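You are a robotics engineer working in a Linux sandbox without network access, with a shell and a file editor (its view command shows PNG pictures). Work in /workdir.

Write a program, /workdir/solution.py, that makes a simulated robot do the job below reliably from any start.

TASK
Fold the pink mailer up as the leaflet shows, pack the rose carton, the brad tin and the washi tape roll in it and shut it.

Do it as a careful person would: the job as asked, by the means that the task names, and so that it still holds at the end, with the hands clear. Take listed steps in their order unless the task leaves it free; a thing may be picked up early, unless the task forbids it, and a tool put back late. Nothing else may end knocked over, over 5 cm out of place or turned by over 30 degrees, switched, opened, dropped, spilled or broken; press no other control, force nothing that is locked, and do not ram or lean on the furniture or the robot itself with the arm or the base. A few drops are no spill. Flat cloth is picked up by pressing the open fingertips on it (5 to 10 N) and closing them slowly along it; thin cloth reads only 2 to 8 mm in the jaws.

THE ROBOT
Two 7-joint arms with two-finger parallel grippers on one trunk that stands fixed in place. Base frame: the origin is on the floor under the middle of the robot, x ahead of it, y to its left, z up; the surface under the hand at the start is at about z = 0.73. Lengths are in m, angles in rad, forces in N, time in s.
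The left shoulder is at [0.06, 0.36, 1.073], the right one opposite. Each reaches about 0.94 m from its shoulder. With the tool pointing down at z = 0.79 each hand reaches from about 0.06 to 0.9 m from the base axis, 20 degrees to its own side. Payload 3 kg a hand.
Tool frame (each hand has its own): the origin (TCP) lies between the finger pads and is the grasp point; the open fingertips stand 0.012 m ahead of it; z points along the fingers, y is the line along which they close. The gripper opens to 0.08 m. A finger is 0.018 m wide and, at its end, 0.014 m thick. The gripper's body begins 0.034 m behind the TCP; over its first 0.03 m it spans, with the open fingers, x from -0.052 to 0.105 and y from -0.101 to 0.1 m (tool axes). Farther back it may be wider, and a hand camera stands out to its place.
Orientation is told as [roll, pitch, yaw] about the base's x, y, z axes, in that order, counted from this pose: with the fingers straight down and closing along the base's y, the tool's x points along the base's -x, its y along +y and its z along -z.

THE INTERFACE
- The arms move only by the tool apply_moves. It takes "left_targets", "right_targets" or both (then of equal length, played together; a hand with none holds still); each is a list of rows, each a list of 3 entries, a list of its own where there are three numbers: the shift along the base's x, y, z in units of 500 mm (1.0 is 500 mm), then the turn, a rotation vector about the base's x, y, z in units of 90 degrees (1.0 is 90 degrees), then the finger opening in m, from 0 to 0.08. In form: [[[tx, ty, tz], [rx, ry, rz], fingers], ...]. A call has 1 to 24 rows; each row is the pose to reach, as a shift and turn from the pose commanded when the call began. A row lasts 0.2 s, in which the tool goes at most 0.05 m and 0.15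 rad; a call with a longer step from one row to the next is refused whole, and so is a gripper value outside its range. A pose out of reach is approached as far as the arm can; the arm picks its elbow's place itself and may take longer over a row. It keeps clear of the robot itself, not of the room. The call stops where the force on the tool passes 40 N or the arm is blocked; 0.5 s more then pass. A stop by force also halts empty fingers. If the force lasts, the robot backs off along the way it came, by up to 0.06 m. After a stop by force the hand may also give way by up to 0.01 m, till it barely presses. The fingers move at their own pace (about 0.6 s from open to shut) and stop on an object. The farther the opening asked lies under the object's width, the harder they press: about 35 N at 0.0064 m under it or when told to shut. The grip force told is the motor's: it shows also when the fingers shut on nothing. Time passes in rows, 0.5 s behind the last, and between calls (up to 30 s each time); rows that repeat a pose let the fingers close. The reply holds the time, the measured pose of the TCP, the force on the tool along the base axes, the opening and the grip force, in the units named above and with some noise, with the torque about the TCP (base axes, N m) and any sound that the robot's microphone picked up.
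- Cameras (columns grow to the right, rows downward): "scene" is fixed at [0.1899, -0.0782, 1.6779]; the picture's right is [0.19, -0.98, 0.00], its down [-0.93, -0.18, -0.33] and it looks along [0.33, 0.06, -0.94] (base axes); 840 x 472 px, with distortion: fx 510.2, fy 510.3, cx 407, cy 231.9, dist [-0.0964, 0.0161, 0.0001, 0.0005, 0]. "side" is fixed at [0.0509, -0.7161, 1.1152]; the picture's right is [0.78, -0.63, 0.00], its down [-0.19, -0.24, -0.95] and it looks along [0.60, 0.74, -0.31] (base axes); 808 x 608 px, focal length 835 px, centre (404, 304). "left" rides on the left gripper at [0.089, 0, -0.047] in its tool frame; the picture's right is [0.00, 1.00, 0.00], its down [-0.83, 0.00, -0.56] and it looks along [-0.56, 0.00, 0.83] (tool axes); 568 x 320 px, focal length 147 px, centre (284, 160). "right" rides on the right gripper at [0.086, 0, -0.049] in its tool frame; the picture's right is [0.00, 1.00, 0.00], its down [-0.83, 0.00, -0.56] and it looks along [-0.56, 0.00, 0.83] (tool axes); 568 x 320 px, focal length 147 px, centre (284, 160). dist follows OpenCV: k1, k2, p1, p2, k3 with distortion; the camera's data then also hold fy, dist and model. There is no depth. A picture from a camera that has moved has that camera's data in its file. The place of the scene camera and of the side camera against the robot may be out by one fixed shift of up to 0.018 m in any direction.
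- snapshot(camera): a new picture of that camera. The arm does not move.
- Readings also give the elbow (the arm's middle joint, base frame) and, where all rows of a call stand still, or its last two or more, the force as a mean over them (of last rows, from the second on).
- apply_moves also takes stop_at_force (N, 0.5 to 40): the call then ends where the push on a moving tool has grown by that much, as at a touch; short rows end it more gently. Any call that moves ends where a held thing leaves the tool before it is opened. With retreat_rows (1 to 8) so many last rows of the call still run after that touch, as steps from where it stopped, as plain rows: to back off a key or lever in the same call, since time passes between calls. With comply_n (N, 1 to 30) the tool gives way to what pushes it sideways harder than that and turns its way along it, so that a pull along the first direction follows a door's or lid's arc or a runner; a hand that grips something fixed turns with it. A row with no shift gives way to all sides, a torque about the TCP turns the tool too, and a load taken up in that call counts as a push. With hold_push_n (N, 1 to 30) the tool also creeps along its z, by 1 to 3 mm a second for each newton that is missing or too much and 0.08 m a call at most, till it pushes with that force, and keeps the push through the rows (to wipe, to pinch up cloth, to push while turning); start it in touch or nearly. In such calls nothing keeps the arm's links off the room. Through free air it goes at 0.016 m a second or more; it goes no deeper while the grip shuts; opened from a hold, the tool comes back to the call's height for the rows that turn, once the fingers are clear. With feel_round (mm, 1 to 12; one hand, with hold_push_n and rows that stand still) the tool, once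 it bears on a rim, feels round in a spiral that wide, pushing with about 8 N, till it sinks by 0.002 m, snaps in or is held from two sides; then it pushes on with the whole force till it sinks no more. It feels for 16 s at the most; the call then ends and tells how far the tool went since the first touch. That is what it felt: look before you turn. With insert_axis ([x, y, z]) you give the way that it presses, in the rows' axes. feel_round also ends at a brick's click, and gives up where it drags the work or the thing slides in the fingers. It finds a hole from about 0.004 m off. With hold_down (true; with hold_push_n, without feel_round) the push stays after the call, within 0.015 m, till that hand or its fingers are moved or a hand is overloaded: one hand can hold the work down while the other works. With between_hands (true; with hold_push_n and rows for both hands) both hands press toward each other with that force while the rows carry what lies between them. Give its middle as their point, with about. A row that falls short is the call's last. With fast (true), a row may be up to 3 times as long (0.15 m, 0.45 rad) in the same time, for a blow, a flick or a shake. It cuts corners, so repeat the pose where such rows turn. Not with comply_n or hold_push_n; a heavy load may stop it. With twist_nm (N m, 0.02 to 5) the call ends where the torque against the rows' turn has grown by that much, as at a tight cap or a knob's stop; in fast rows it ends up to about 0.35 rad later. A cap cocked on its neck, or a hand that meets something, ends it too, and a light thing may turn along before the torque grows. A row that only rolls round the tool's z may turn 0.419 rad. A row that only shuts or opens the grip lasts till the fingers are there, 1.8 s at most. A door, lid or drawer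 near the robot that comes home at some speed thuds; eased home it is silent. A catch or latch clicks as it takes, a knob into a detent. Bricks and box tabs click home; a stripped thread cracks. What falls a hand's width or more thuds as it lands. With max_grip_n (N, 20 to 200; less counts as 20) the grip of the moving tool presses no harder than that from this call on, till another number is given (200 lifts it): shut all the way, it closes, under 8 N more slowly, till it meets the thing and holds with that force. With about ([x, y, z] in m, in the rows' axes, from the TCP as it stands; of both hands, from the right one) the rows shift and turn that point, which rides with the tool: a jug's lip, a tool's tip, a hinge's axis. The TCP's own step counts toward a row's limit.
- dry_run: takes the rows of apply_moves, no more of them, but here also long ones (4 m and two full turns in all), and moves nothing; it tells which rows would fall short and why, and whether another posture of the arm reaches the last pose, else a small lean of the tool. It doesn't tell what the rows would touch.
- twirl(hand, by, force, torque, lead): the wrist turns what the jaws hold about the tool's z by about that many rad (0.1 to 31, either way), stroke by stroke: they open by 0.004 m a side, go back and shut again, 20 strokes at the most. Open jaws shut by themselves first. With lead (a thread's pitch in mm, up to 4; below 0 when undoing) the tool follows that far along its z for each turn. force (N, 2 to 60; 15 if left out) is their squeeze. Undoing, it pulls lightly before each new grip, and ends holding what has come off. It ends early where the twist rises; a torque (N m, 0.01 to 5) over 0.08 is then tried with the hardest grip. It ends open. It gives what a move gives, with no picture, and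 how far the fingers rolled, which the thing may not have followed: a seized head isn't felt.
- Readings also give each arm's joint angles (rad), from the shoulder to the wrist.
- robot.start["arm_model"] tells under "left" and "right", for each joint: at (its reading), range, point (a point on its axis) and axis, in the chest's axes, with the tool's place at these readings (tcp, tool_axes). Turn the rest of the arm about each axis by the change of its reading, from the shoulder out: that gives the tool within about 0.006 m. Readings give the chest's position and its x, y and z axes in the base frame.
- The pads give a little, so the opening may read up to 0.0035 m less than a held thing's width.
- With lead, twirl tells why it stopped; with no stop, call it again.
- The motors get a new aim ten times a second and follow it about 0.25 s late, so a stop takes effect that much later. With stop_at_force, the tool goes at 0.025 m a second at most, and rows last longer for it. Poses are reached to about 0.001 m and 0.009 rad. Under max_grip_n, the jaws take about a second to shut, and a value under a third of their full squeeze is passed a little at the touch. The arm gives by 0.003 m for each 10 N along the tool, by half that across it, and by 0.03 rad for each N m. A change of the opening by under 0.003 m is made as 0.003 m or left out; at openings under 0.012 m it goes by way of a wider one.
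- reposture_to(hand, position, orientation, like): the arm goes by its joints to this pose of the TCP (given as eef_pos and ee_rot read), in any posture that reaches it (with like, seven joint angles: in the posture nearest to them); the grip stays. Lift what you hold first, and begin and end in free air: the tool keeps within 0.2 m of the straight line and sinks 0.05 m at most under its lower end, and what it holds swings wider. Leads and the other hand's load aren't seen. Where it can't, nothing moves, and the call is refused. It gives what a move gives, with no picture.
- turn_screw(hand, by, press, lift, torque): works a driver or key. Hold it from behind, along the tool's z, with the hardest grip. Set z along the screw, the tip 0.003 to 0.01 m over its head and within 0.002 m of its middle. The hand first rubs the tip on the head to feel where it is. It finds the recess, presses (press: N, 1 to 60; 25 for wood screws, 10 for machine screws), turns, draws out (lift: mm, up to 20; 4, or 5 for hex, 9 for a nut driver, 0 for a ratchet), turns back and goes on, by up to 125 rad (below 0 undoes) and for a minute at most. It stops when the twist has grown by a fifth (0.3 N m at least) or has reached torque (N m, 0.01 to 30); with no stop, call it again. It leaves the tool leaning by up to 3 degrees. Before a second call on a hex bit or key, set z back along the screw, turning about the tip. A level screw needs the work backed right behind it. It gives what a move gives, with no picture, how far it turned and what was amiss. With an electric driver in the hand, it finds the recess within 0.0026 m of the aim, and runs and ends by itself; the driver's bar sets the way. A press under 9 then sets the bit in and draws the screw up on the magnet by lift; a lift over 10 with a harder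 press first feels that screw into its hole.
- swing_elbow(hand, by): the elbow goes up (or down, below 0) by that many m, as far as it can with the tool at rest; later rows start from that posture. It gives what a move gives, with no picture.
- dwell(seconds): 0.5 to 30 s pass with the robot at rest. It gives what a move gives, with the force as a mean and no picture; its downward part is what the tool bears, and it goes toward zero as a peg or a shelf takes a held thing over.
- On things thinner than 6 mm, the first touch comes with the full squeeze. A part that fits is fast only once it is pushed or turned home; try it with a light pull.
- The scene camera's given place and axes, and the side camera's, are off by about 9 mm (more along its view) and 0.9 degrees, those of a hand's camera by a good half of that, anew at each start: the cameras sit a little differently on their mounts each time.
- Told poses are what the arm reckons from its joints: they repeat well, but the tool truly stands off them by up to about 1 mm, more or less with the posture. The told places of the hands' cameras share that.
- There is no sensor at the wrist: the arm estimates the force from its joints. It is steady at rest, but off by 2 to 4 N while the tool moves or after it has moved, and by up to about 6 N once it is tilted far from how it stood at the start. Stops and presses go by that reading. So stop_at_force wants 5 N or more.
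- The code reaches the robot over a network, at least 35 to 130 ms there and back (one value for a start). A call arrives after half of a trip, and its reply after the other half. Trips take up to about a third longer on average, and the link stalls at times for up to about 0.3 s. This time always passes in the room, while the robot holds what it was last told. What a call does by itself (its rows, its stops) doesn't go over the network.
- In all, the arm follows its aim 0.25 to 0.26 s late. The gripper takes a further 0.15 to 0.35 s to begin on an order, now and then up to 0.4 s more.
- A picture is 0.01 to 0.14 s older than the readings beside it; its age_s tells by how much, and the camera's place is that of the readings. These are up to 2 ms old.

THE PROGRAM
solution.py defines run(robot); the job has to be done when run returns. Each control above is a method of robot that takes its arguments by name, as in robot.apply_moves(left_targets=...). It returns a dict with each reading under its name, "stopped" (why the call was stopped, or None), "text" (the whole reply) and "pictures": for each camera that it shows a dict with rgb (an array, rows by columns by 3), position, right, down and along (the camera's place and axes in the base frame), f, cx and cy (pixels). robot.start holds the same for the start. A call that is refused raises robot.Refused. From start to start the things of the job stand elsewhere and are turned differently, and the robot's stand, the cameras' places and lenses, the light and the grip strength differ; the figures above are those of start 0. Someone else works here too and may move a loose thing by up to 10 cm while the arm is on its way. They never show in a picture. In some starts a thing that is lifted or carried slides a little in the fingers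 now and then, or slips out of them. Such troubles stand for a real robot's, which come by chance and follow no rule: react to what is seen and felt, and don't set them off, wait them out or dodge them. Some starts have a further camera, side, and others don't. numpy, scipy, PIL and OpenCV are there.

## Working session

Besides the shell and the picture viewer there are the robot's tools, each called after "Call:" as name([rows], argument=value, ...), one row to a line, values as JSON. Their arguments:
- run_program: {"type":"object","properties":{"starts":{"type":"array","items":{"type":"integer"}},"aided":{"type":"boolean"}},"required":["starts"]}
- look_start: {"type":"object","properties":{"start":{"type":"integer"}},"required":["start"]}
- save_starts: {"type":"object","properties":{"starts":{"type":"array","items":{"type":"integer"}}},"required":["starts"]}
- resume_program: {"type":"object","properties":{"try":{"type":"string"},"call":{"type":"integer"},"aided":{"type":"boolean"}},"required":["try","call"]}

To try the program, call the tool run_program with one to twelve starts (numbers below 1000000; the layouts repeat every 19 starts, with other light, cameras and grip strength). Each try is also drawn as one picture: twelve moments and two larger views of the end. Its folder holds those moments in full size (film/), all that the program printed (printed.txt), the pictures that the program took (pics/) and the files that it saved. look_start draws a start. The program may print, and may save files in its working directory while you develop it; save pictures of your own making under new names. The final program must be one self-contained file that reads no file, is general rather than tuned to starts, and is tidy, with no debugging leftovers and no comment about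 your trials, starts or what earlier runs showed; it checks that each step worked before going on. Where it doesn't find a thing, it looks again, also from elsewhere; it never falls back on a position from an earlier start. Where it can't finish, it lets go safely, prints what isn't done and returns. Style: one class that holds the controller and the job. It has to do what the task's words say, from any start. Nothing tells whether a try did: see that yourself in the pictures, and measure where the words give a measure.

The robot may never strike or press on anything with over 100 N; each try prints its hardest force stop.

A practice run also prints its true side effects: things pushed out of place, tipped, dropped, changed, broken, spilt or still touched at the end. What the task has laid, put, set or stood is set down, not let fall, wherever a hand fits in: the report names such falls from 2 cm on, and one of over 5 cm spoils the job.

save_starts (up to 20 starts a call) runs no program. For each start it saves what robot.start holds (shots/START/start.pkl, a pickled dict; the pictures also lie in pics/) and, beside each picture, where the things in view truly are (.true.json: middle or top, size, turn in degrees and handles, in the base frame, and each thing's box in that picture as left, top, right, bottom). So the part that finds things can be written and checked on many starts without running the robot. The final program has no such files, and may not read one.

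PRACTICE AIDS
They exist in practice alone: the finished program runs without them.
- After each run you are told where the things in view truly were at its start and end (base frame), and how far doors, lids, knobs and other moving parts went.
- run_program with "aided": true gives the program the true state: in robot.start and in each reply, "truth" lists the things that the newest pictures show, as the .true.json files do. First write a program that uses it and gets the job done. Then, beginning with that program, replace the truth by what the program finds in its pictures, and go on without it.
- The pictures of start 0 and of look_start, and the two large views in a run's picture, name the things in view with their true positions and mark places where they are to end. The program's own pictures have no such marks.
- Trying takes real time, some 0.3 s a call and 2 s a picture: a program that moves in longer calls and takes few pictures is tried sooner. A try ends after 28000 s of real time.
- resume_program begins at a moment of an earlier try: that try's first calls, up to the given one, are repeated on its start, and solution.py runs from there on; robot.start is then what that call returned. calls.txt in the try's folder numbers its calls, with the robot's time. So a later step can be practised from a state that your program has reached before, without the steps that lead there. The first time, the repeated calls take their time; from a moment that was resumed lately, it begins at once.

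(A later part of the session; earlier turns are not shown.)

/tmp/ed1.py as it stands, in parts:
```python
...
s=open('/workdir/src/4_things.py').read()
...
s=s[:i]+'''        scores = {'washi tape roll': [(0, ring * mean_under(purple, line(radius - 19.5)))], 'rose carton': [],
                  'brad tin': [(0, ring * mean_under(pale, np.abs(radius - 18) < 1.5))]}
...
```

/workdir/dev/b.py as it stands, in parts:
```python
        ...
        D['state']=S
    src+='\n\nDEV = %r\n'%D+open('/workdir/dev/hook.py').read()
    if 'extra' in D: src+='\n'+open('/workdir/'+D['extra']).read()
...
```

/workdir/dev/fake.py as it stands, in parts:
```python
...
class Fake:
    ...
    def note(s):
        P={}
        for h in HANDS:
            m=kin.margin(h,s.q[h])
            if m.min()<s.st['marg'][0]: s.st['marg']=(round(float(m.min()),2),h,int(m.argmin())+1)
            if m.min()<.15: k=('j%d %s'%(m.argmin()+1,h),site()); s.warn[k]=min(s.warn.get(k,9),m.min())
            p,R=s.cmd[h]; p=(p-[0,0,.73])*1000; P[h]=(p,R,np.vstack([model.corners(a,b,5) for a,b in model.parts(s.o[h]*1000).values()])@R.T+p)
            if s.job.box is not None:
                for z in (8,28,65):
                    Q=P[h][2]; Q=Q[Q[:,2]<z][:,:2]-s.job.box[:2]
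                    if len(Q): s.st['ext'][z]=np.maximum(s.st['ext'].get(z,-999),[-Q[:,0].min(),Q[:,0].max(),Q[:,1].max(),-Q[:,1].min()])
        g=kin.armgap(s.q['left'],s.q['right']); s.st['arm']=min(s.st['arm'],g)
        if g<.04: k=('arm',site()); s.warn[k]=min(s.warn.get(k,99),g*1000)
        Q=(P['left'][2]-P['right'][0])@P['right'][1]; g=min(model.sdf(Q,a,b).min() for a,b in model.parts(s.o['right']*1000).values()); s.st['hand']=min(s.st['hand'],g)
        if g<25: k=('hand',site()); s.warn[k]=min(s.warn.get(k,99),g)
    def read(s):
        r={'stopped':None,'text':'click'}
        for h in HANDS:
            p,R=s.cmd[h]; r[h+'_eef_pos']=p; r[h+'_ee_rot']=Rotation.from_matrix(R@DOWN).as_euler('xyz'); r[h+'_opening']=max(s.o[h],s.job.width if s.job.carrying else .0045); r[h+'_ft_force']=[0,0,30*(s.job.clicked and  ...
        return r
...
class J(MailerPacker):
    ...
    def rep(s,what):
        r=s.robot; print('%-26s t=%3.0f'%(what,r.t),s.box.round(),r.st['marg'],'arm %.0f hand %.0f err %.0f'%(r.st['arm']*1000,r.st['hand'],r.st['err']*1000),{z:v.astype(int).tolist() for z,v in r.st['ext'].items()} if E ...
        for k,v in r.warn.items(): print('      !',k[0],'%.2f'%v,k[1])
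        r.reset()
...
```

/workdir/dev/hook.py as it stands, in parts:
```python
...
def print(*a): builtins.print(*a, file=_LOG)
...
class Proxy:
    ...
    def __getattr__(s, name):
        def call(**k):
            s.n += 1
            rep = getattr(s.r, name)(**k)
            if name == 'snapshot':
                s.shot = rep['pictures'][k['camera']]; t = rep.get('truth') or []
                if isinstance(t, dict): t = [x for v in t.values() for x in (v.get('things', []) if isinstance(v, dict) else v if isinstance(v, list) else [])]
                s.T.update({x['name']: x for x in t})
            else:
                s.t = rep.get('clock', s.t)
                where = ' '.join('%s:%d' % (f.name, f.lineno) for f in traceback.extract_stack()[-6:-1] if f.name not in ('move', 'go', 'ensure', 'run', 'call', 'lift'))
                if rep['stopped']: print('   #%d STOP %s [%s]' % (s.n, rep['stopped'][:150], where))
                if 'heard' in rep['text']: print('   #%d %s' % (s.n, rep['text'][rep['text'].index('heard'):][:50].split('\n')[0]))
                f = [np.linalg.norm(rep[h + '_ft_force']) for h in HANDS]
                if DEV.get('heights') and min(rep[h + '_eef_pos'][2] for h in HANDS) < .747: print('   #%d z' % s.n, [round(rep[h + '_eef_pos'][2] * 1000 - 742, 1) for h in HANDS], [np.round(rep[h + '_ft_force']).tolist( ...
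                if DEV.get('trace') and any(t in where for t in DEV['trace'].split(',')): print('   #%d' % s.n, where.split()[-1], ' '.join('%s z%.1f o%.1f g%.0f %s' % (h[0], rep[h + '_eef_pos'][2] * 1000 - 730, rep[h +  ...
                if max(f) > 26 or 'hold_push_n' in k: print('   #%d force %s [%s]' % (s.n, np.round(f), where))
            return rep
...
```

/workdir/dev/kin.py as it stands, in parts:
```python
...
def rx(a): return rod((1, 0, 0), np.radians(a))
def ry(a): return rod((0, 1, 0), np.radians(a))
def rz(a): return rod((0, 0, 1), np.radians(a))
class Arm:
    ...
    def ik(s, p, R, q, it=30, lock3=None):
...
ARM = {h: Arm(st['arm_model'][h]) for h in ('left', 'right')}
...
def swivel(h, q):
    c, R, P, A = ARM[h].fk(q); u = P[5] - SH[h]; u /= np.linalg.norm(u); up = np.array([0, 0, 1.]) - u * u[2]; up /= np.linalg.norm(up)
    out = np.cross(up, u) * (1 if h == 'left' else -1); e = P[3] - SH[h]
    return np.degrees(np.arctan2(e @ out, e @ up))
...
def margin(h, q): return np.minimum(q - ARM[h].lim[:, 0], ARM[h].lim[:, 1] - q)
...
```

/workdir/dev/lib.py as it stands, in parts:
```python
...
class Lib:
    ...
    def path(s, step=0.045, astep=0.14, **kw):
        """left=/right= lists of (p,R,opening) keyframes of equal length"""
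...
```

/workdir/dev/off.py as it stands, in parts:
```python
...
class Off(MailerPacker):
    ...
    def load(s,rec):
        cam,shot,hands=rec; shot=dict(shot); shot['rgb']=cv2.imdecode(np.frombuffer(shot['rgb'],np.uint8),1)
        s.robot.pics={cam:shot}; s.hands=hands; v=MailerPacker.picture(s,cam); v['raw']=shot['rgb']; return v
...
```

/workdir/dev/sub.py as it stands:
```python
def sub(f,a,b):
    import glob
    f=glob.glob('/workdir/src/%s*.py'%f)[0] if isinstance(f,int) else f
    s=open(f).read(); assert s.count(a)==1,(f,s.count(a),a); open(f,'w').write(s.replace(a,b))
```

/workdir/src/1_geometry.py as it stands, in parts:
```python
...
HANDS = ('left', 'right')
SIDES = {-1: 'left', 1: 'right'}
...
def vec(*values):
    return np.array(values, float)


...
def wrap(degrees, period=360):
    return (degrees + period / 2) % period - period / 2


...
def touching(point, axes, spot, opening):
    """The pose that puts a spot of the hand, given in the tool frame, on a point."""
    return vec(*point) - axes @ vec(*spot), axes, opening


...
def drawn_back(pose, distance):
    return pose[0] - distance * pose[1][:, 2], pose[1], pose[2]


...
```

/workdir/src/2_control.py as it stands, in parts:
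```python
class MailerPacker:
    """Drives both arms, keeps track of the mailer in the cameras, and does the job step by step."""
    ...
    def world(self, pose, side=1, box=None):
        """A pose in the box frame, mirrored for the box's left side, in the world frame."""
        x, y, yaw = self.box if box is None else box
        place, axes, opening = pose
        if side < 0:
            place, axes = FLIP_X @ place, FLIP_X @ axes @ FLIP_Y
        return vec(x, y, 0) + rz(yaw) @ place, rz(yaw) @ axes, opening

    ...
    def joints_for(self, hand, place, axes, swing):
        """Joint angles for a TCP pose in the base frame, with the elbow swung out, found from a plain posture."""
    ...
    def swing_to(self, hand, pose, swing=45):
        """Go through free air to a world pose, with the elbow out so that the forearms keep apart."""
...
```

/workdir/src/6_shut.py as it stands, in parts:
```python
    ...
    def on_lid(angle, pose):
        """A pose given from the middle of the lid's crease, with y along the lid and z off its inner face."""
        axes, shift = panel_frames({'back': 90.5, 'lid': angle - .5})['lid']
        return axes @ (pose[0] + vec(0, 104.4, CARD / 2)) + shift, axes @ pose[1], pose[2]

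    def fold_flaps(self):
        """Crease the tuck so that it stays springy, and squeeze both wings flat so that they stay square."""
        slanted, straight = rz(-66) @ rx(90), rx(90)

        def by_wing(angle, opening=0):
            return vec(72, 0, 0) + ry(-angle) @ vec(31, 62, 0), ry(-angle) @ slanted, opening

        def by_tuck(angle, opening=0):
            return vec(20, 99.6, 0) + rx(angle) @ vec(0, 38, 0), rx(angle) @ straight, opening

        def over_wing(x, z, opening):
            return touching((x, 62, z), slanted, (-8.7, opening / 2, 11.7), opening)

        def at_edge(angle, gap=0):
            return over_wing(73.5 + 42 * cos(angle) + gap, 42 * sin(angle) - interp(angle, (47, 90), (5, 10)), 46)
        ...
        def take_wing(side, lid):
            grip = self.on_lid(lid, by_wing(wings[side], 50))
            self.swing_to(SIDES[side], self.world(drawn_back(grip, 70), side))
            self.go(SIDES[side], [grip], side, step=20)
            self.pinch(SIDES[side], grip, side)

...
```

```bash
cd /workdir && cat > /tmp/k2.py <<'EOF'
import sys, glob, pickle, numpy as np
sys.path.insert(0,'/workdir/dev')
exec(''.join(open(f).read() for f in sorted(glob.glob('/workdir/src/[1-7]*.py'))))
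import kin
np.set_printoptions(precision=2,suppress=True,linewidth=200)
st=pickle.load(open('/workdir/shots/0/start.pkl','rb'))
class R: start=st
j=MailerPacker(R)
for gam,lid in ((66,-35),(56,-35),(50,-35),(66,-45),(56,-45)):
  slanted=rz(-gam)@rx(90)
  def by_wing(angle, opening=0): return vec(72, 0, 0) + ry(-angle) @ vec(31, 62, 0), ry(-angle) @ slanted, opening
  for X,Y in ((480,-60),):
   j.box=vec(X,Y,-90)
   for side in (-1,1):
    h=SIDES[side]
    for sw in (0,15,30,45,60,72):
        p,A,_=j.world(j.on_lid(lid,by_wing(0)),side); q=j.joints_for(h,p/1000+[0,0,.73],A,sw); Q=[q]
        for a in np.arange(2.5,76,2.5):
            p,A,_=j.world(j.on_lid(lid,by_wing(a)),side); q,e=kin.ARM[h].ik(p/1000+[0,0,.73],A,q); Q.append(q)
        Q=np.array(Q); M=np.array([kin.margin(h,q) for q in Q]).min(0)
        print(gam,lid,h,'sw',sw,'->%.0f'%kin.swivel(h,q),'j6',Q[::6,5],'min margin j%d %.2f'%(M.argmin()+1,M.min()),'max step %.2f'%np.abs(np.diff(Q,axis=0)).max())
EOF
python3 /tmp/k2.py
```

```text
66 -35 left sw 0 ->-5 j6 [ 1.27  1.    0.71  0.41  0.1  -0.16] min margin j6 0.41 max step 0.05
66 -35 left sw 15 ->-6 j6 [ 1.07  0.81  0.54  0.26  0.01 -0.17] min margin j5 0.15 max step 0.09
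66 -35 left sw 30 ->-6 j6 [ 0.89  0.61  0.32  0.08 -0.02 -0.18] min margin j5 0.01 max step 0.11
66 -35 left sw 45 ->64 j6 [ 0.72  0.4   0.02 -0.49 -0.82 -1.06] min margin j6 -0.48 max step 0.10
66 -35 left sw 60 ->34 j6 [ 0.6   0.26 -0.07 -0.35 -0.53 -0.68] min margin j6 -0.10 max step 0.07
66 -35 left sw 72 ->12 j6 [ 0.57  0.23 -0.09 -0.32 -0.42 -0.38] min margin j6 0.15 max step 0.15
66 -35 right sw 0 ->-3 j6 [ 1.37  1.11  0.83  0.54  0.23 -0.02] min margin j5 0.32 max step 0.09
66 -35 right sw 15 ->-1 j6 [ 1.18  0.93  0.68  0.4   0.12 -0.05] min margin j5 0.10 max step 0.12
66 -35 right sw 30 ->-0 j6 [ 1.    0.74  0.46  0.17  0.04 -0.05] min margin j5 -0.01 max step 0.14
66 -35 right sw 45 ->55 j6 [ 0.86  0.55  0.21 -0.2  -0.6  -0.88] min margin j6 -0.30 max step 0.07
66 -35 right sw 60 ->29 j6 [ 0.78  0.44  0.11 -0.2  -0.43 -0.56] min margin j6 0.02 max step 0.07
66 -35 right sw 72 ->18 j6 [ 0.78  0.43  0.1  -0.2  -0.39 -0.44] min margin j6 0.13 max step 0.10
56 -35 left sw 0 ->-9 j6 [1.21 0.96 0.69 0.41 0.15 0.08] min margin j6 0.64 max step 0.14
56 -35 left sw 15 ->-7 j6 [1.03 0.78 0.52 0.26 0.03 0.05] min margin j6 0.58 max step 0.13
56 -35 left sw 30 ->-6 j6 [ 0.87  0.6   0.35  0.1  -0.02  0.04] min margin j6 0.55 max step 0.13
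56 -35 left sw 45 ->-5 j6 [ 0.74  0.45  0.19 -0.   -0.06  0.03] min margin j6 0.51 max step 0.14
56 -35 left sw 60 ->-4 j6 [ 0.68  0.38  0.13 -0.05 -0.09  0.01] min margin j6 0.48 max step 0.14
56 -35 left sw 72 ->-2 j6 [ 0.7   0.4   0.13 -0.05 -0.1  -0.01] min margin j2 0.31 max step 0.13
56 -35 right sw 0 ->-1 j6 [1.31 1.06 0.8  0.52 0.23 0.01] min margin j6 0.59 max step 0.15
56 -35 right sw 15 ->2 j6 [ 1.13  0.89  0.65  0.38  0.11 -0.04] min margin j6 0.53 max step 0.15
56 -35 right sw 30 ->3 j6 [ 0.99  0.73  0.47  0.22 -0.01 -0.06] min margin j6 0.51 max step 0.16
56 -35 right sw 45 ->4 j6 [ 0.88  0.6   0.32  0.08 -0.07 -0.07] min margin j6 0.48 max step 0.18
56 -35 right sw 60 ->5 j6 [ 0.85  0.55  0.27  0.04 -0.1  -0.09] min margin j6 0.46 max step 0.18
56 -35 right sw 72 ->4 j6 [ 0.88  0.58  0.29  0.05 -0.1  -0.1 ] min margin j2 0.32 max step 0.16
50 -35 left sw 0 ->-10 j6 [1.19 0.95 0.7  0.46 0.27 0.23] min margin j6 0.79 max step 0.10
50 -35 left sw 15 ->-6 j6 [1.02 0.79 0.55 0.33 0.17 0.18] min margin j6 0.73 max step 0.11
50 -35 left sw 30 ->-3 j6 [0.87 0.63 0.41 0.22 0.12 0.16] min margin j6 0.70 max step 0.10
50 -35 left sw 45 ->-2 j6 [0.77 0.51 0.29 0.14 0.09 0.15] min margin j6 0.67 max step 0.10
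50 -35 left sw 60 ->1 j6 [0.75 0.48 0.25 0.11 0.07 0.14] min margin j2 0.50 max step 0.10
50 -35 left sw 72 ->6 j6 [0.79 0.52 0.28 0.12 0.07 0.15] min margin j2 0.31 max step 0.08
50 -35 right sw 0 ->-4 j6 [1.28 1.05 0.8  0.54 0.3  0.15] min margin j4 0.61 max step 0.12
50 -35 right sw 15 ->0 j6 [1.12 0.89 0.66 0.42 0.2  0.1 ] min margin j4 0.58 max step 0.12
50 -35 right sw 30 ->2 j6 [0.99 0.75 0.52 0.3  0.14 0.09] min margin j4 0.57 max step 0.11
50 -35 right sw 45 ->4 j6 [0.91 0.65 0.41 0.21 0.09 0.07] min margin j4 0.56 max step 0.12
50 -35 right sw 60 ->6 j6 [0.91 0.63 0.38 0.18 0.07 0.07] min margin j2 0.52 max step 0.12
50 -35 right sw 72 ->9 j6 [0.96 0.69 0.43 0.22 0.09 0.09] min margin j2 0.33 max step 0.09
66 -45 left sw 0 ->-8 j6 [1.35 1.08 0.79 0.48 0.19 0.09] min margin j6 0.65 max step 0.15
66 -45 left sw 15 ->-6 j6 [1.16 0.9  0.63 0.34 0.06 0.05] min margin j6 0.59 max step 0.15
66 -45 left sw 30 ->-5 j6 [ 0.98  0.72  0.45  0.17 -0.02  0.04] min margin j6 0.55 max step 0.14
66 -45 left sw 45 ->-4 j6 [ 0.83  0.53  0.25  0.01 -0.07  0.03] min margin j6 0.51 max step 0.15
66 -45 left sw 60 ->-3 j6 [ 0.72  0.41  0.13 -0.06 -0.11  0.01] min margin j2 0.46 max step 0.16
66 -45 left sw 72 ->-2 j6 [ 0.69  0.37  0.1  -0.08 -0.12 -0.01] min margin j2 0.28 max step 0.15
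66 -45 right sw 0 ->-1 j6 [1.44 1.18 0.9  0.6  0.29 0.03] min margin j6 0.61 max step 0.14
66 -45 right sw 15 ->3 j6 [ 1.26  1.01  0.75  0.47  0.17 -0.03] min margin j6 0.54 max step 0.16
66 -45 right sw 30 ->5 j6 [ 1.1   0.84  0.58  0.3   0.04 -0.05] min margin j6 0.52 max step 0.16
66 -45 right sw 45 ->5 j6 [ 0.97  0.68  0.39  0.12 -0.06 -0.07] min margin j6 0.49 max step 0.17
66 -45 right sw 60 ->6 j6 [ 0.89  0.58  0.29  0.05 -0.1  -0.09] min margin j6 0.46 max step 0.18
66 -45 right sw 72 ->7 j6 [ 0.88  0.57  0.27  0.03 -0.11 -0.1 ] min margin j2 0.29 max step 0.17
56 -45 left sw 0 ->-10 j6 [1.33 1.08 0.83 0.58 0.38 0.33] min margin j4 0.86 max step 0.10
56 -45 left sw 15 ->-4 j6 [1.16 0.92 0.68 0.45 0.28 0.28] min margin j6 0.83 max step 0.10
56 -45 left sw 30 ->-1 j6 [1.01 0.76 0.53 0.34 0.23 0.25] min margin j6 0.79 max step 0.10
56 -45 left sw 45 ->1 j6 [0.89 0.63 0.4  0.25 0.19 0.24] min margin j2 0.66 max step 0.09
56 -45 left sw 60 ->4 j6 [0.83 0.55 0.33 0.19 0.15 0.23] min margin j2 0.46 max step 0.08
56 -45 left sw 72 ->8 j6 [0.83 0.56 0.33 0.18 0.15 0.23] min margin j2 0.28 max step 0.07
56 -45 right sw 0 ->-4 j6 [1.42 1.18 0.92 0.66 0.41 0.27] min margin j4 0.67 max step 0.10
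56 -45 right sw 15 ->1 j6 [1.26 1.02 0.78 0.54 0.32 0.21] min margin j4 0.65 max step 0.11
56 -45 right sw 30 ->3 j6 [1.12 0.88 0.64 0.43 0.25 0.19] min margin j4 0.64 max step 0.11
56 -45 right sw 45 ->5 j6 [1.03 0.76 0.52 0.33 0.2  0.18] min margin j4 0.63 max step 0.10
56 -45 right sw 60 ->8 j6 [0.99 0.71 0.47 0.28 0.17 0.17] min margin j2 0.47 max step 0.09
56 -45 right sw 72 ->12 j6 [1.01 0.74 0.49 0.29 0.17 0.18] min margin j2 0.29 max step 0.08
```

```bash
cd /workdir && cat > /tmp/ed2.py <<'EOF'
import sys; sys.path.insert(0,'/workdir/dev')
from sub import sub
sub(6,"""        slanted, straight = rz(-66) @ rx(90), rx(90)

        def by_wing(angle, opening=0):
            return vec(72, 0, 0) + ry(-angle) @ vec(31, 62, 0), ry(-angle) @ slanted, opening
""","""        def by_wing(angle, opening=0):
            return vec(72, 0, 0) + ry(-angle) @ vec(31, 62, 0), ry(-angle) @ rz(-58) @ rx(90), opening
""")
sub(6,"rx(angle) @ straight, opening","rx(angle + 90), opening")
sub(6,"touching((x, 62, z), slanted,","touching((x, 62, z), rz(-66) @ rx(90),")
sub(6,"self.swing_to(SIDES[side], self.world(drawn_back(grip, 70), side))","self.swing_to(SIDES[side], self.world(drawn_back(grip, 70), side), 25)")
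sub('/workdir/dev/hook.py',"                if max(f) > 26","""                for h in HANDS:
                    q = np.array(rep[h + '_joint angles']); lim = np.array(s.start['arm_model'][h]['range']) if 'arm_model' in s.start else None
                    m = np.minimum(q - lim[:, 0], lim[:, 1] - q) if lim is not None else [9]
                    if min(m) < .12: print('   #%d LIMIT %s j%d %.2f [%s]' % (s.n, h, np.argmin(m) + 1, min(m), where))
                if max(f) > 26""")
EOF
python3 /tmp/ed2.py; for c in c40 c0 c90 c89 c1 c135; do python3 dev/fake.py 480 180 -450 480 -60 -120 $c | grep -A3 -E "^pack the rose|^fold the flaps" | grep -v "^shut\|shut_lid\|brad\|washi"; done; python3 dev/fake.py 450 100 -500 400 -200 -60 | grep -v "! hand"
```

```text
pack the rose carton       t=481 [480. -60. -90.] (0.37, 'right', 4) arm 86 hand 38 err 0 
fold the flaps             t=601 [480. -60. -90.] (0.45, 'right', 6) arm 86 hand 57 err 0 
pack the rose carton       t=481 [480. -60. -90.] (0.37, 'right', 4) arm 86 hand 37 err 0 
fold the flaps             t=601 [480. -60. -90.] (0.45, 'right', 6) arm 86 hand 57 err 0 
pack the rose carton       t=481 [480. -60. -90.] (0.37, 'right', 4) arm 82 hand 45 err 0 
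fold the flaps             t=602 [480. -60. -90.] (0.45, 'right', 6) arm 86 hand 57 err 0 
pack the rose carton       t=481 [480. -60. -90.] (-0.29, 'left', 7) arm 86 hand 39 err 0 
      ! j7 left -0.12 pack:1220 > pick_up:1176  | self.swing_to('left', above(90), 25)
      ! j7 left -0.19 pack:1220 > pick_up:1179  | self.move({'left': [hover]})
      ! j7 left -0.26 pack:1220 > pick_up:1187  | self.move({'left': [near]}, step=25)
--
fold the flaps             t=601 [480. -60. -90.] (0.45, 'right', 6) arm 86 hand 57 err 0 
pack the rose carton       t=481 [480. -60. -90.] (0.37, 'right', 4) arm 86 hand 37 err 0 
fold the flaps             t=601 [480. -60. -90.] (0.45, 'right', 6) arm 86 hand 57 err 0 
pack the rose carton       t=481 [480. -60. -90.] (0.37, 'right', 4) arm 86 hand 42 err 0 
fold the flaps             t=601 [480. -60. -90.] (0.45, 'right', 6) arm 86 hand 57 err 0 
find                       t= 15 [ 400. -200.  -60.] (-0.08, 'right', 4) arm 172 hand 99 err 0 
      ! j4 right -0.08   | 
turn the blank             t= 77 [ 450.  -90. -180.] (0.17, 'right', 4) arm 114 hand 93 err 0 
raise the front wall       t=127 [ 450.  -90. -180.] (0.35, 'right', 4) arm 51 hand 3 err 0 
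raise the back wall        t=209 [ 450.  -90. -180.] (0.24, 'right', 4) arm 90 hand 18 err 0 
fold the right ears in     t=257 [ 495. -115.  -90.] (0.26, 'right', 4) arm 27 hand -5 err 0 
      ! arm 26.87 fold_ears:999  | self.go(hand, [at_back(angle) for angle in sweep(-20, 170, 6) + [170] * 3 + swee
fold the left ears in      t=310 [ 495. -190.  -90.] (0.29, 'left', 6) arm 91 hand -5 err 0 
raise the left wall        t=336 [ 495. -185.  -90.] (0.45, 'right', 4) arm 182 hand 56 err 0 
raise the right wall       t=378 [ 495. -100.  -90.] (0.26, 'right', 4) arm 182 hand 57 err 0 
roll the right wall in     t=433 [ 495. -100.  -90.] (0.4, 'right', 4) arm 107 hand 22 err 0 
roll the left wall in      t=474 [ 495. -185.  -90.] (0.32, 'right', 4) arm 98 hand 3 err 0 
pack the rose carton       t=517 [ 480. -100.  -90.] (0.24, 'left', 7) arm 86 hand 40 err 0 
pack the brad tin          t=542 [ 480. -100.  -90.] (0.44, 'right', 4) arm 83 hand 32 err 0 
pack the washi tape roll   t=566 [ 480. -100.  -90.] (0.44, 'right', 4) arm 86 hand 42 err 0 
fold the flaps             t=636 [ 480. -100.  -90.] (0.44, 'right', 4) arm 86 hand 57 err 0 
shut the lid               t=681 [ 480. -100.  -90.] (0.44, 'right', 4) arm 63 hand 2 err 0 
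The mailer is folded, packed and shut.
```

```bash
cd /workdir && cat > /tmp/ed3.py <<'EOF'
import sys; sys.path.insert(0,'/workdir/dev')
from sub import sub
sub(6,"wrap(place[2] + 90 - self.box[2], 180))","wrap(place[2] + 130 - self.box[2], 180) - 40)")
sub(6,"max((0, 45, -45, 80, -80), key=room)","max((0, -45, 45, -80, -100), key=room)")
EOF
python3 /tmp/ed3.py; for a in "480 180 -450 480 -60 -120" "450 100 -500 400 -200 -60" "480 300 -450 480 -60 -120"; do for c in c49 c51; do python3 dev/fake.py $a $c | sed -n '/^pack the rose/,/^pack the brad/p' | grep -v brad; done; done; python3 - <<'EOF'
import json,glob
for n in range(19):
    tr=json.load(open(glob.glob('/workdir/shots/%d/pics/*scene.true.json'%n)[0])); tr=tr['things'] if isinstance(tr,dict) else tr
    print(n,[(x['name'][:8],[round(v*1000) for v in x['centre'][:2]],x.get('yaw')) for x in tr if x['name'] in ('rose carton','brad tin','washi tape roll','pink mailer')])
EOF
```

```text
pack the rose carton       t=481 [480. -60. -90.] (0.32, 'left', 7) arm 86 hand 38 err 0 
pack the rose carton       t=482 [480. -60. -90.] (0.37, 'right', 4) arm 77 hand 44 err 0 
pack the rose carton       t=517 [ 480. -100.  -90.] (0.1, 'left', 7) arm 86 hand 40 err 0 
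      ! j7 left 0.14 pack:1220 > pick_up:1187  | self.move({'left': [near]}, step=25)
      ! j7 left 0.10 pack:1220 > pick_up:1188  | if self.lower('left', grasp) > 3:
      ! j7 left 0.10 pack:1220 > pick_up:1190  | self.move({'left': jaws(grasp, 0, 0)}, max_grip_n=20)
      ! j7 left 0.13 pack:1223 > set_down:1199  | self.move({'left': [shifted(grasp, z=28), self.world(self.holding(name, (-150, o
pack the rose carton       t=518 [ 480. -100.  -90.] (0.32, 'right', 4) arm 80 hand 45 err 0 
pack the rose carton       t=478 [480. -60. -90.] (0.37, 'right', 4) arm 86 hand 38 err 0 
pack the rose carton       t=478 [480. -60. -90.] (0.37, 'right', 4) arm 76 hand 44 err 0 
0 [('pink mai', [452, -186], -123.0), ('rose car', [551, 249], 22.0), ('brad tin', [576, 162], 16.0), ('washi ta', [600, 75], 16.0)]
1 [('pink mai', [561, -198], -61.0), ('rose car', [611, 267], 56.0), ('brad tin', [680, 209], 50.0), ('washi ta', [748, 151], 50.0)]
2 [('pink mai', [393, -12], -97.0), ('rose car', [567, 254], -95.0), ('brad tin', [479, 271], -101.0), ('washi ta', [390, 288], -101.0)]
3 [('pink mai', [376, -173], -69.0), ('rose car', [463, 204], 60.0), ('brad tin', [536, 151], 54.0), ('washi ta', [608, 97], 54.0)]
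4 [('pink mai', [571, -229], 133.0), ('rose car', [667, 41], 173.0), ('brad tin', [687, 129], 167.0), ('washi ta', [706, 217], 167.0)]
5 [('pink mai', [463, -127], -36.0), ('rose car', [619, 230], -84.0), ('brad tin', [529, 231], -90.0), ('washi ta', [439, 231], -90.0)]
6 [('pink mai', [463, -129], -77.0), ('rose car', [435, 184], 128.0), ('brad tin', [511, 231], 122.0), ('washi ta', [588, 279], 122.0)]
7 [('pink mai', [542, -197], -74.0), ('rose car', [576, 264], 51.0), ('brad tin', [640, 201], 45.0), ('washi ta', [704, 137], 45.0)]
8 [('pink mai', [420, -230], -39.0), ('rose car', [389, 141], 92.0), ('brad tin', [479, 134], 86.0), ('washi ta', [568, 127], 86.0)]
9 [('pink mai', [523, -247], -114.0), ('rose car', [543, 24], -174.0), ('brad tin', [544, 114], 180.0), ('washi ta', [544, 204], 180.0)]
10 [('pink mai', [334, -61], -78.0), ('rose car', [476, 391], 4.0), ('brad tin', [472, 301], -2.0), ('washi ta', [468, 211], -2.0)]
11 [('pink mai', [486, -184], 154.0), ('rose car', [538, 83], -136.0), ('brad tin', [483, 154], -142.0), ('washi ta', [428, 226], -142.0)]
12 [('pink mai', [421, -175], -114.0), ('rose car', [578, 179], -94.0), ('brad tin', [489, 194], -100.0), ('washi ta', [400, 209], -100.0)]
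13 [('pink mai', [475, -59], -173.0), ('rose car', [489, 405], -5.0), ('brad tin', [471, 317], -11.0), ('washi ta', [454, 229], -11.0)]
14 [('pink mai', [479, -140], -40.0), ('rose car', [452, 185], 156.0), ('brad tin', [497, 263], 150.0), ('washi ta', [542, 341], 150.0)]
15 [('pink mai', [501, -248], -101.0), ('rose car', [662, 45], -142.0), ('brad tin', [615, 121], -148.0), ('washi ta', [567, 198], -148.0)]
16 [('pink mai', [371, -12], -91.0), ('rose car', [585, 293], -90.0), ('brad tin', [495, 302], -96.0), ('washi ta', [406, 311], -96.0)]
17 [('pink mai', [426, -82], -173.0), ('rose car', [472, 169], 177.0), ('brad tin', [486, 258], 171.0), ('washi ta', [501, 347], 171.0)]
18 [('pink mai', [526, -192], -74.0), ('rose car', [469, 194], 71.0), ('brad tin', [551, 156], 65.0), ('washi ta', [632, 118], 65.0)]
```

```bash
cd /workdir && python3 - <<'EOF'
import sys; sys.path.insert(0,'/workdir/dev')
from sub import sub
sub(6,"wrap(place[2] + 130 - self.box[2], 180) - 40)","wrap(place[2] + 135 - self.box[2], 180) - 45)")
EOF
python3 dev/b.py aided fine peek=go,square_walls,spread_walls,roll_side_in trace=seat,flatten_wing,square_walls,shut_lid && python3 -c "
import ast;ast.parse(open('solution.py').read())" && python3 -m pyflakes solution.py 2>/dev/null | head
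```

```text
(no output)
```

Call:
run_program(starts=[19,20,21,23,26,27,30,31,35,37], aided=true)

```text
start 19: the program ran to its end; ended at 839 s after 651 calls; force stops 0; side effects: none; picture: runs/066_start19/film.png
truly, at the start (base frame, m): pink mailer middle [0.452, -0.186, 0.731], turned -123.0 degrees; rose carton middle [0.551, 0.249, 0.746], turned 22.0 degrees; pink mailer inside top [0.455, -0.188, 0.733], turned -123.0 degrees; brad tin middle [0.576, 0.162, 0.746], turned 16.0 degrees; washi tape roll middle [0.6, 0.075, 0.746], turned 16.0 degrees; pink mailer back wall middle [0.518, -0.228, 0.731], turned to -0.0 degrees (shut 90.0, open 0.0); pink mailer right back ear middle [0.461, -0.313, 0.731], turned to 0.0 degrees (shut 90.0, open 0.0); pink mailer lid middle [0.582, -0.269, 0.731], turned to -0.0 degrees (shut 90.0, open 0.0); pink mailer left back ear middle [0.571, -0.141, 0.731], turned to 0.0 degrees (shut 90.0, open 0.0); pink mailer right outer wall middle [0.392, -0.278, 0.731], turned to -0.0 degrees (shut 90.0, open 0.0); pink mailer right lid wing middle [0.533, -0.346, 0.731], turned to 0.0 degrees (shut 90.0, open 0.0); pink mailer left outer wall middle [0.511, -0.093, 0.731], turned to -0.0 degrees (shut 90.0, open 0.0); pink mailer front wall middle [0.386, -0.144, 0.731], turned to 0.0 degrees (shut 90.0, open 0.0); small project board middle [0.576, 0.162, 0.733], turned 16.0 degrees; pink mailer left lid wing middle [0.631, -0.193, 0.731], turned to 0.0 degrees (shut 90.0, open 0.0); pink mailer right wall top middle [0.376, -0.303, 0.731], turned to -0.0 degrees (shut 90.0, open 0.0)
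truly, at the end (base frame, m): pink mailer middle [0.479, -0.177, 0.731], turned -90.0 degrees; rose carton middle [0.499, -0.166, 0.753], turned -2.0 degrees; pink mailer inside top [0.483, -0.177, 0.733], turned -90.0 degrees; brad tin middle [0.576, 0.162, 0.746], turned 16.0 degrees; washi tape roll middle [0.6, 0.075, 0.746], turned 16.0 degrees; small project board middle [0.576, 0.162, 0.733], turned 16.0 degrees; pink mailer right lid wing middle [0.569, -0.269, 0.818], turned to -1.1 degrees (shut 90.0, open 0.0); pink mailer right wall top middle [0.479, -0.258, 0.785], turned to 89.7 degrees (shut 90.0, open 0.0); pink mailer right outer wall middle [0.479, -0.261, 0.758], turned to 89.4 degrees (shut 90.0, open 0.0); pink mailer right inner wall middle [0.479, -0.254, 0.759], turned to 89.5 degrees (shut 90.0, open 0.0); pink mailer right front ear middle [0.449, -0.257, 0.757], turned to 89.4 degrees (shut 90.0, open 0.0); pink mailer right back ear middle [0.508, -0.258, 0.757], turned to 89.4 degrees (shut 90.0, open 0.0); pink mailer tuck flap middle [0.622, -0.178, 0.867], turned to 1.2 degrees (shut 90.0, open 0.0); pink mailer lid middle [0.568, -0.178, 0.818], turned to -47.2 degrees (shut 90.0, open 0.0); pink mailer left lid wing middle [0.569, -0.087, 0.818], turned to -1.2 degrees (shut 90.0, open 0.0); pink mailer back wall middle [0.531, -0.178, 0.758], turned to 89.3 degrees (shut 90.0, open 0.0)
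truly, parts that move: pink mailer back wall turns from 90 (shut) to 0 (open) degrees: -0 at the start, -0 to 150.2 on the way, 89.3 at the end; pink mailer right back ear turns from 90 (shut) to 0 (open) degrees: 0 at the start, -13.5 to 115.6 on the way, 89.4 at the end; pink mailer lid turns from 90 (shut) to 0 (open) degrees: -0 at the start, -66.3 to 43.9 on the way, -47.2 at the end; pink mailer left back ear turns from 90 (shut) to 0 (open) degrees: 0 at the start, -29.6 to 110.5 on the way, 89.4 at the end; pink mailer right outer wall turns from 90 (shut) to 0 (open) degrees: -0 at the start, -0 to 90.7 on the way, 89.4 at the end; pink mailer right lid wing turns from 90 (shut) to 0 (open) degrees: 0 at the start, -1.2 to 0.1 on the way, -1.1 at the end; pink mailer left outer wall turns from 90 (shut) to 0 (open) degrees: -0 at the start, -0 to 90.5 on the way, 89.5 at the end; pink mailer front wall turns from 90 (shut) to 0 (open) degrees: 0 at the start, 0 to 145.5 on the way, 89.3 at the end
Not done: could not pack the rose carton

start 20: the program ran to its end; ended at 934 s after 804 calls; force stops 1, the hardest at 40 N; side effects: none; picture: runs/066_start20/film.png
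truly, at the start (base frame, m): pink mailer middle [0.561, -0.199, 0.731], turned -61.0 degrees; rose carton middle [0.611, 0.267, 0.746], turned 56.0 degrees; pink mailer inside top [0.564, -0.197, 0.733], turned -61.0 degrees; brad tin middle [0.68, 0.209, 0.746], turned 50.0 degrees; washi tape roll middle [0.748, 0.15, 0.746], turned 50.0 degrees; pink mailer back wall middle [0.629, -0.161, 0.731], turned to -0.0 degrees (shut 90.0, open 0.0); pink mailer right outer wall middle [0.614, -0.295, 0.731], turned to -0.0 degrees (shut 90.0, open 0.0); pink mailer right back ear middle [0.677, -0.252, 0.731], turned to 0.0 degrees (shut 90.0, open 0.0); pink mailer front wall middle [0.493, -0.236, 0.731], turned to 0.0 degrees (shut 90.0, open 0.0); pink mailer right wall top middle [0.628, -0.321, 0.731], turned to -0.0 degrees (shut 90.0, open 0.0); pink mailer right front ear middle [0.543, -0.325, 0.731], turned to -0.0 degrees (shut 90.0, open 0.0); pink mailer lid middle [0.696, -0.124, 0.731], turned to -0.0 degrees (shut 90.0, open 0.0); pink mailer right inner wall middle [0.642, -0.347, 0.731], turned to -0.0 degrees (shut 90.0, open 0.0); pink mailer right lid wing middle [0.741, -0.204, 0.731], turned to 0.0 degrees (shut 90.0, open 0.0); pink mailer left outer wall middle [0.508, -0.102, 0.731], turned to -0.0 degrees (shut 90.0, open 0.0); pink mailer left back ear middle [0.579, -0.072, 0.731], turned to 0.0 degrees (shut 90.0, open 0.0)
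truly, at the end (base frame, m): pink mailer middle [0.496, -0.101, 0.731], turned -89.0 degrees; rose carton middle [0.611, 0.267, 0.746], turned 56.0 degrees; pink mailer inside top [0.5, -0.101, 0.733], turned -89.0 degrees; brad tin middle [0.68, 0.209, 0.746], turned 50.0 degrees; washi tape roll middle [0.748, 0.15, 0.746], turned 50.0 degrees; pink mailer right wall top middle [0.497, -0.181, 0.785], turned to 89.7 degrees (shut 90.0, open 0.0); pink mailer right front ear middle [0.467, -0.182, 0.757], turned to 89.4 degrees (shut 90.0, open 0.0); pink mailer right inner wall middle [0.497, -0.178, 0.759], turned to 89.5 degrees (shut 90.0, open 0.0); pink mailer right outer wall middle [0.497, -0.185, 0.758], turned to 89.5 degrees (shut 90.0, open 0.0); pink mailer front wall middle [0.444, -0.102, 0.758], turned to 88.4 degrees (shut 90.0, open 0.0); pink mailer left front ear middle [0.465, -0.021, 0.757], turned to 86.9 degrees (shut 90.0, open 0.0); pink mailer right back ear middle [0.527, -0.181, 0.757], turned to 89.4 degrees (shut 90.0, open 0.0); pink mailer left lid wing middle [0.584, -0.009, 0.82], turned to -1.3 degrees (shut 90.0, open 0.0); pink mailer left back ear middle [0.525, -0.016, 0.757], turned to 77.8 degrees (shut 90.0, open 0.0); pink mailer left outer wall middle [0.495, 0.008, 0.737], turned to 12.5 degrees (shut 90.0, open 0.0); pink mailer left wall top middle [0.495, 0.037, 0.744], turned to -0.0 degrees (shut 90.0, open 0.0)
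truly, parts that move: pink mailer back wall turns from 90 (shut) to 0 (open) degrees: -0 at the start, -0 to 148.7 on the way, 89.4 at the end; pink mailer right outer wall turns from 90 (shut) to 0 (open) degrees: -0 at the start, -0.1 to 90.7 on the way, 89.5 at the end; pink mailer right back ear turns from 90 (shut) to 0 (open) degrees: 0 at the start, -10.8 to 114.2 on the way, 89.4 at the end; pink mailer front wall turns from 90 (shut) to 0 (open) degrees: 0 at the start, 0 to 145.8 on the way, 88.4 at the end; pink mailer right wall top turns from 90 (shut) to 0 (open) degrees: -0 at the start, -0 to 98.4 on the way, 89.7 at the end; pink mailer right front ear turns from 90 (shut) to 0 (open) degrees: -0 at the start, -24.2 to 116.5 on the way, 89.4 at the end; pink mailer lid turns from 90 (shut) to 0 (open) degrees: -0 at the start, -64.8 to 39.5 on the way, -45.4 at the end; pink mailer right inner wall turns from 90 (shut) to 0 (open) degrees: -0 at the start, -0 to 108.2 on the way, 89.5 at the end
Not done: could not roll the left wall in

start 21: the program ran to its end; ended at 817 s after 610 calls; force stops 1, the hardest at 40 N; side effects: none; picture: runs/066_start21/film.png
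truly, at the start (base frame, m): pink mailer middle [0.393, -0.012, 0.731], turned -97.0 degrees; rose carton middle [0.567, 0.254, 0.746], turned -95.0 degrees; pink mailer inside top [0.397, -0.012, 0.733], turned -97.0 degrees; brad tin middle [0.479, 0.271, 0.746], turned -101.0 degrees; washi tape roll middle [0.39, 0.288, 0.746], turned -101.0 degrees; small project board middle [0.479, 0.271, 0.733], turned -101.0 degrees; pink mailer back wall middle [0.47, -0.022, 0.731], turned to -0.0 degrees (shut 90.0, open 0.0); pink mailer right outer wall middle [0.379, -0.121, 0.731], turned to -0.0 degrees (shut 90.0, open 0.0); pink mailer front wall middle [0.315, -0.002, 0.731], turned to 0.0 degrees (shut 90.0, open 0.0); pink mailer right back ear middle [0.456, -0.123, 0.731], turned to 0.0 degrees (shut 90.0, open 0.0); pink mailer left inner wall middle [0.414, 0.156, 0.731], turned to -0.0 degrees (shut 90.0, open 0.0); pink mailer right wall top middle [0.375, -0.151, 0.731], turned to -0.0 degrees (shut 90.0, open 0.0); pink mailer right front ear middle [0.304, -0.104, 0.731], turned to -0.0 degrees (shut 90.0, open 0.0); pink mailer left outer wall middle [0.406, 0.097, 0.731], turned to -0.0 degrees (shut 90.0, open 0.0); pink mailer left back ear middle [0.481, 0.08, 0.731], turned to 0.0 degrees (shut 90.0, open 0.0); pink mailer lid middle [0.546, -0.031, 0.731], turned to -0.0 degrees (shut 90.0, open 0.0)
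truly, at the end (base frame, m): pink mailer middle [0.485, -0.057, 0.732], turned -91.0 degrees; rose carton middle [0.504, -0.018, 0.744], turned 0.0 degrees; pink mailer inside top [0.489, -0.057, 0.733], turned -91.0 degrees; brad tin middle [0.509, -0.08, 0.743], turned -104.0 degrees; washi tape roll middle [0.469, -0.06, 0.743], turned -104.0 degrees; pink mailer left wall top middle [0.486, 0.023, 0.784], turned to 94.9 degrees (shut 90.0, open 0.0); pink mailer right wall top middle [0.484, -0.138, 0.785], turned to 86.6 degrees (shut 90.0, open 0.0); pink mailer left outer wall middle [0.486, 0.026, 0.758], turned to 89.5 degrees (shut 90.0, open 0.0); pink mailer right outer wall middle [0.484, -0.141, 0.758], turned to 89.5 degrees (shut 90.0, open 0.0); pink mailer left lid wing middle [0.487, 0.013, 0.764], turned to 94.0 degrees (shut 90.0, open 0.0); pink mailer right inner wall middle [0.484, -0.134, 0.759], turned to 92.6 degrees (shut 90.0, open 0.0); pink mailer left inner wall middle [0.486, 0.019, 0.758], turned to 84.3 degrees (shut 90.0, open 0.0); pink mailer right lid wing middle [0.485, -0.125, 0.764], turned to 103.3 degrees (shut 90.0, open 0.0); pink mailer left front ear middle [0.456, 0.023, 0.757], turned to 89.4 degrees (shut 90.0, open 0.0); pink mailer right front ear middle [0.455, -0.137, 0.757], turned to 89.4 degrees (shut 90.0, open 0.0); pink mailer left back ear middle [0.515, 0.023, 0.756], turned to 89.4 degrees (shut 90.0, open 0.0)
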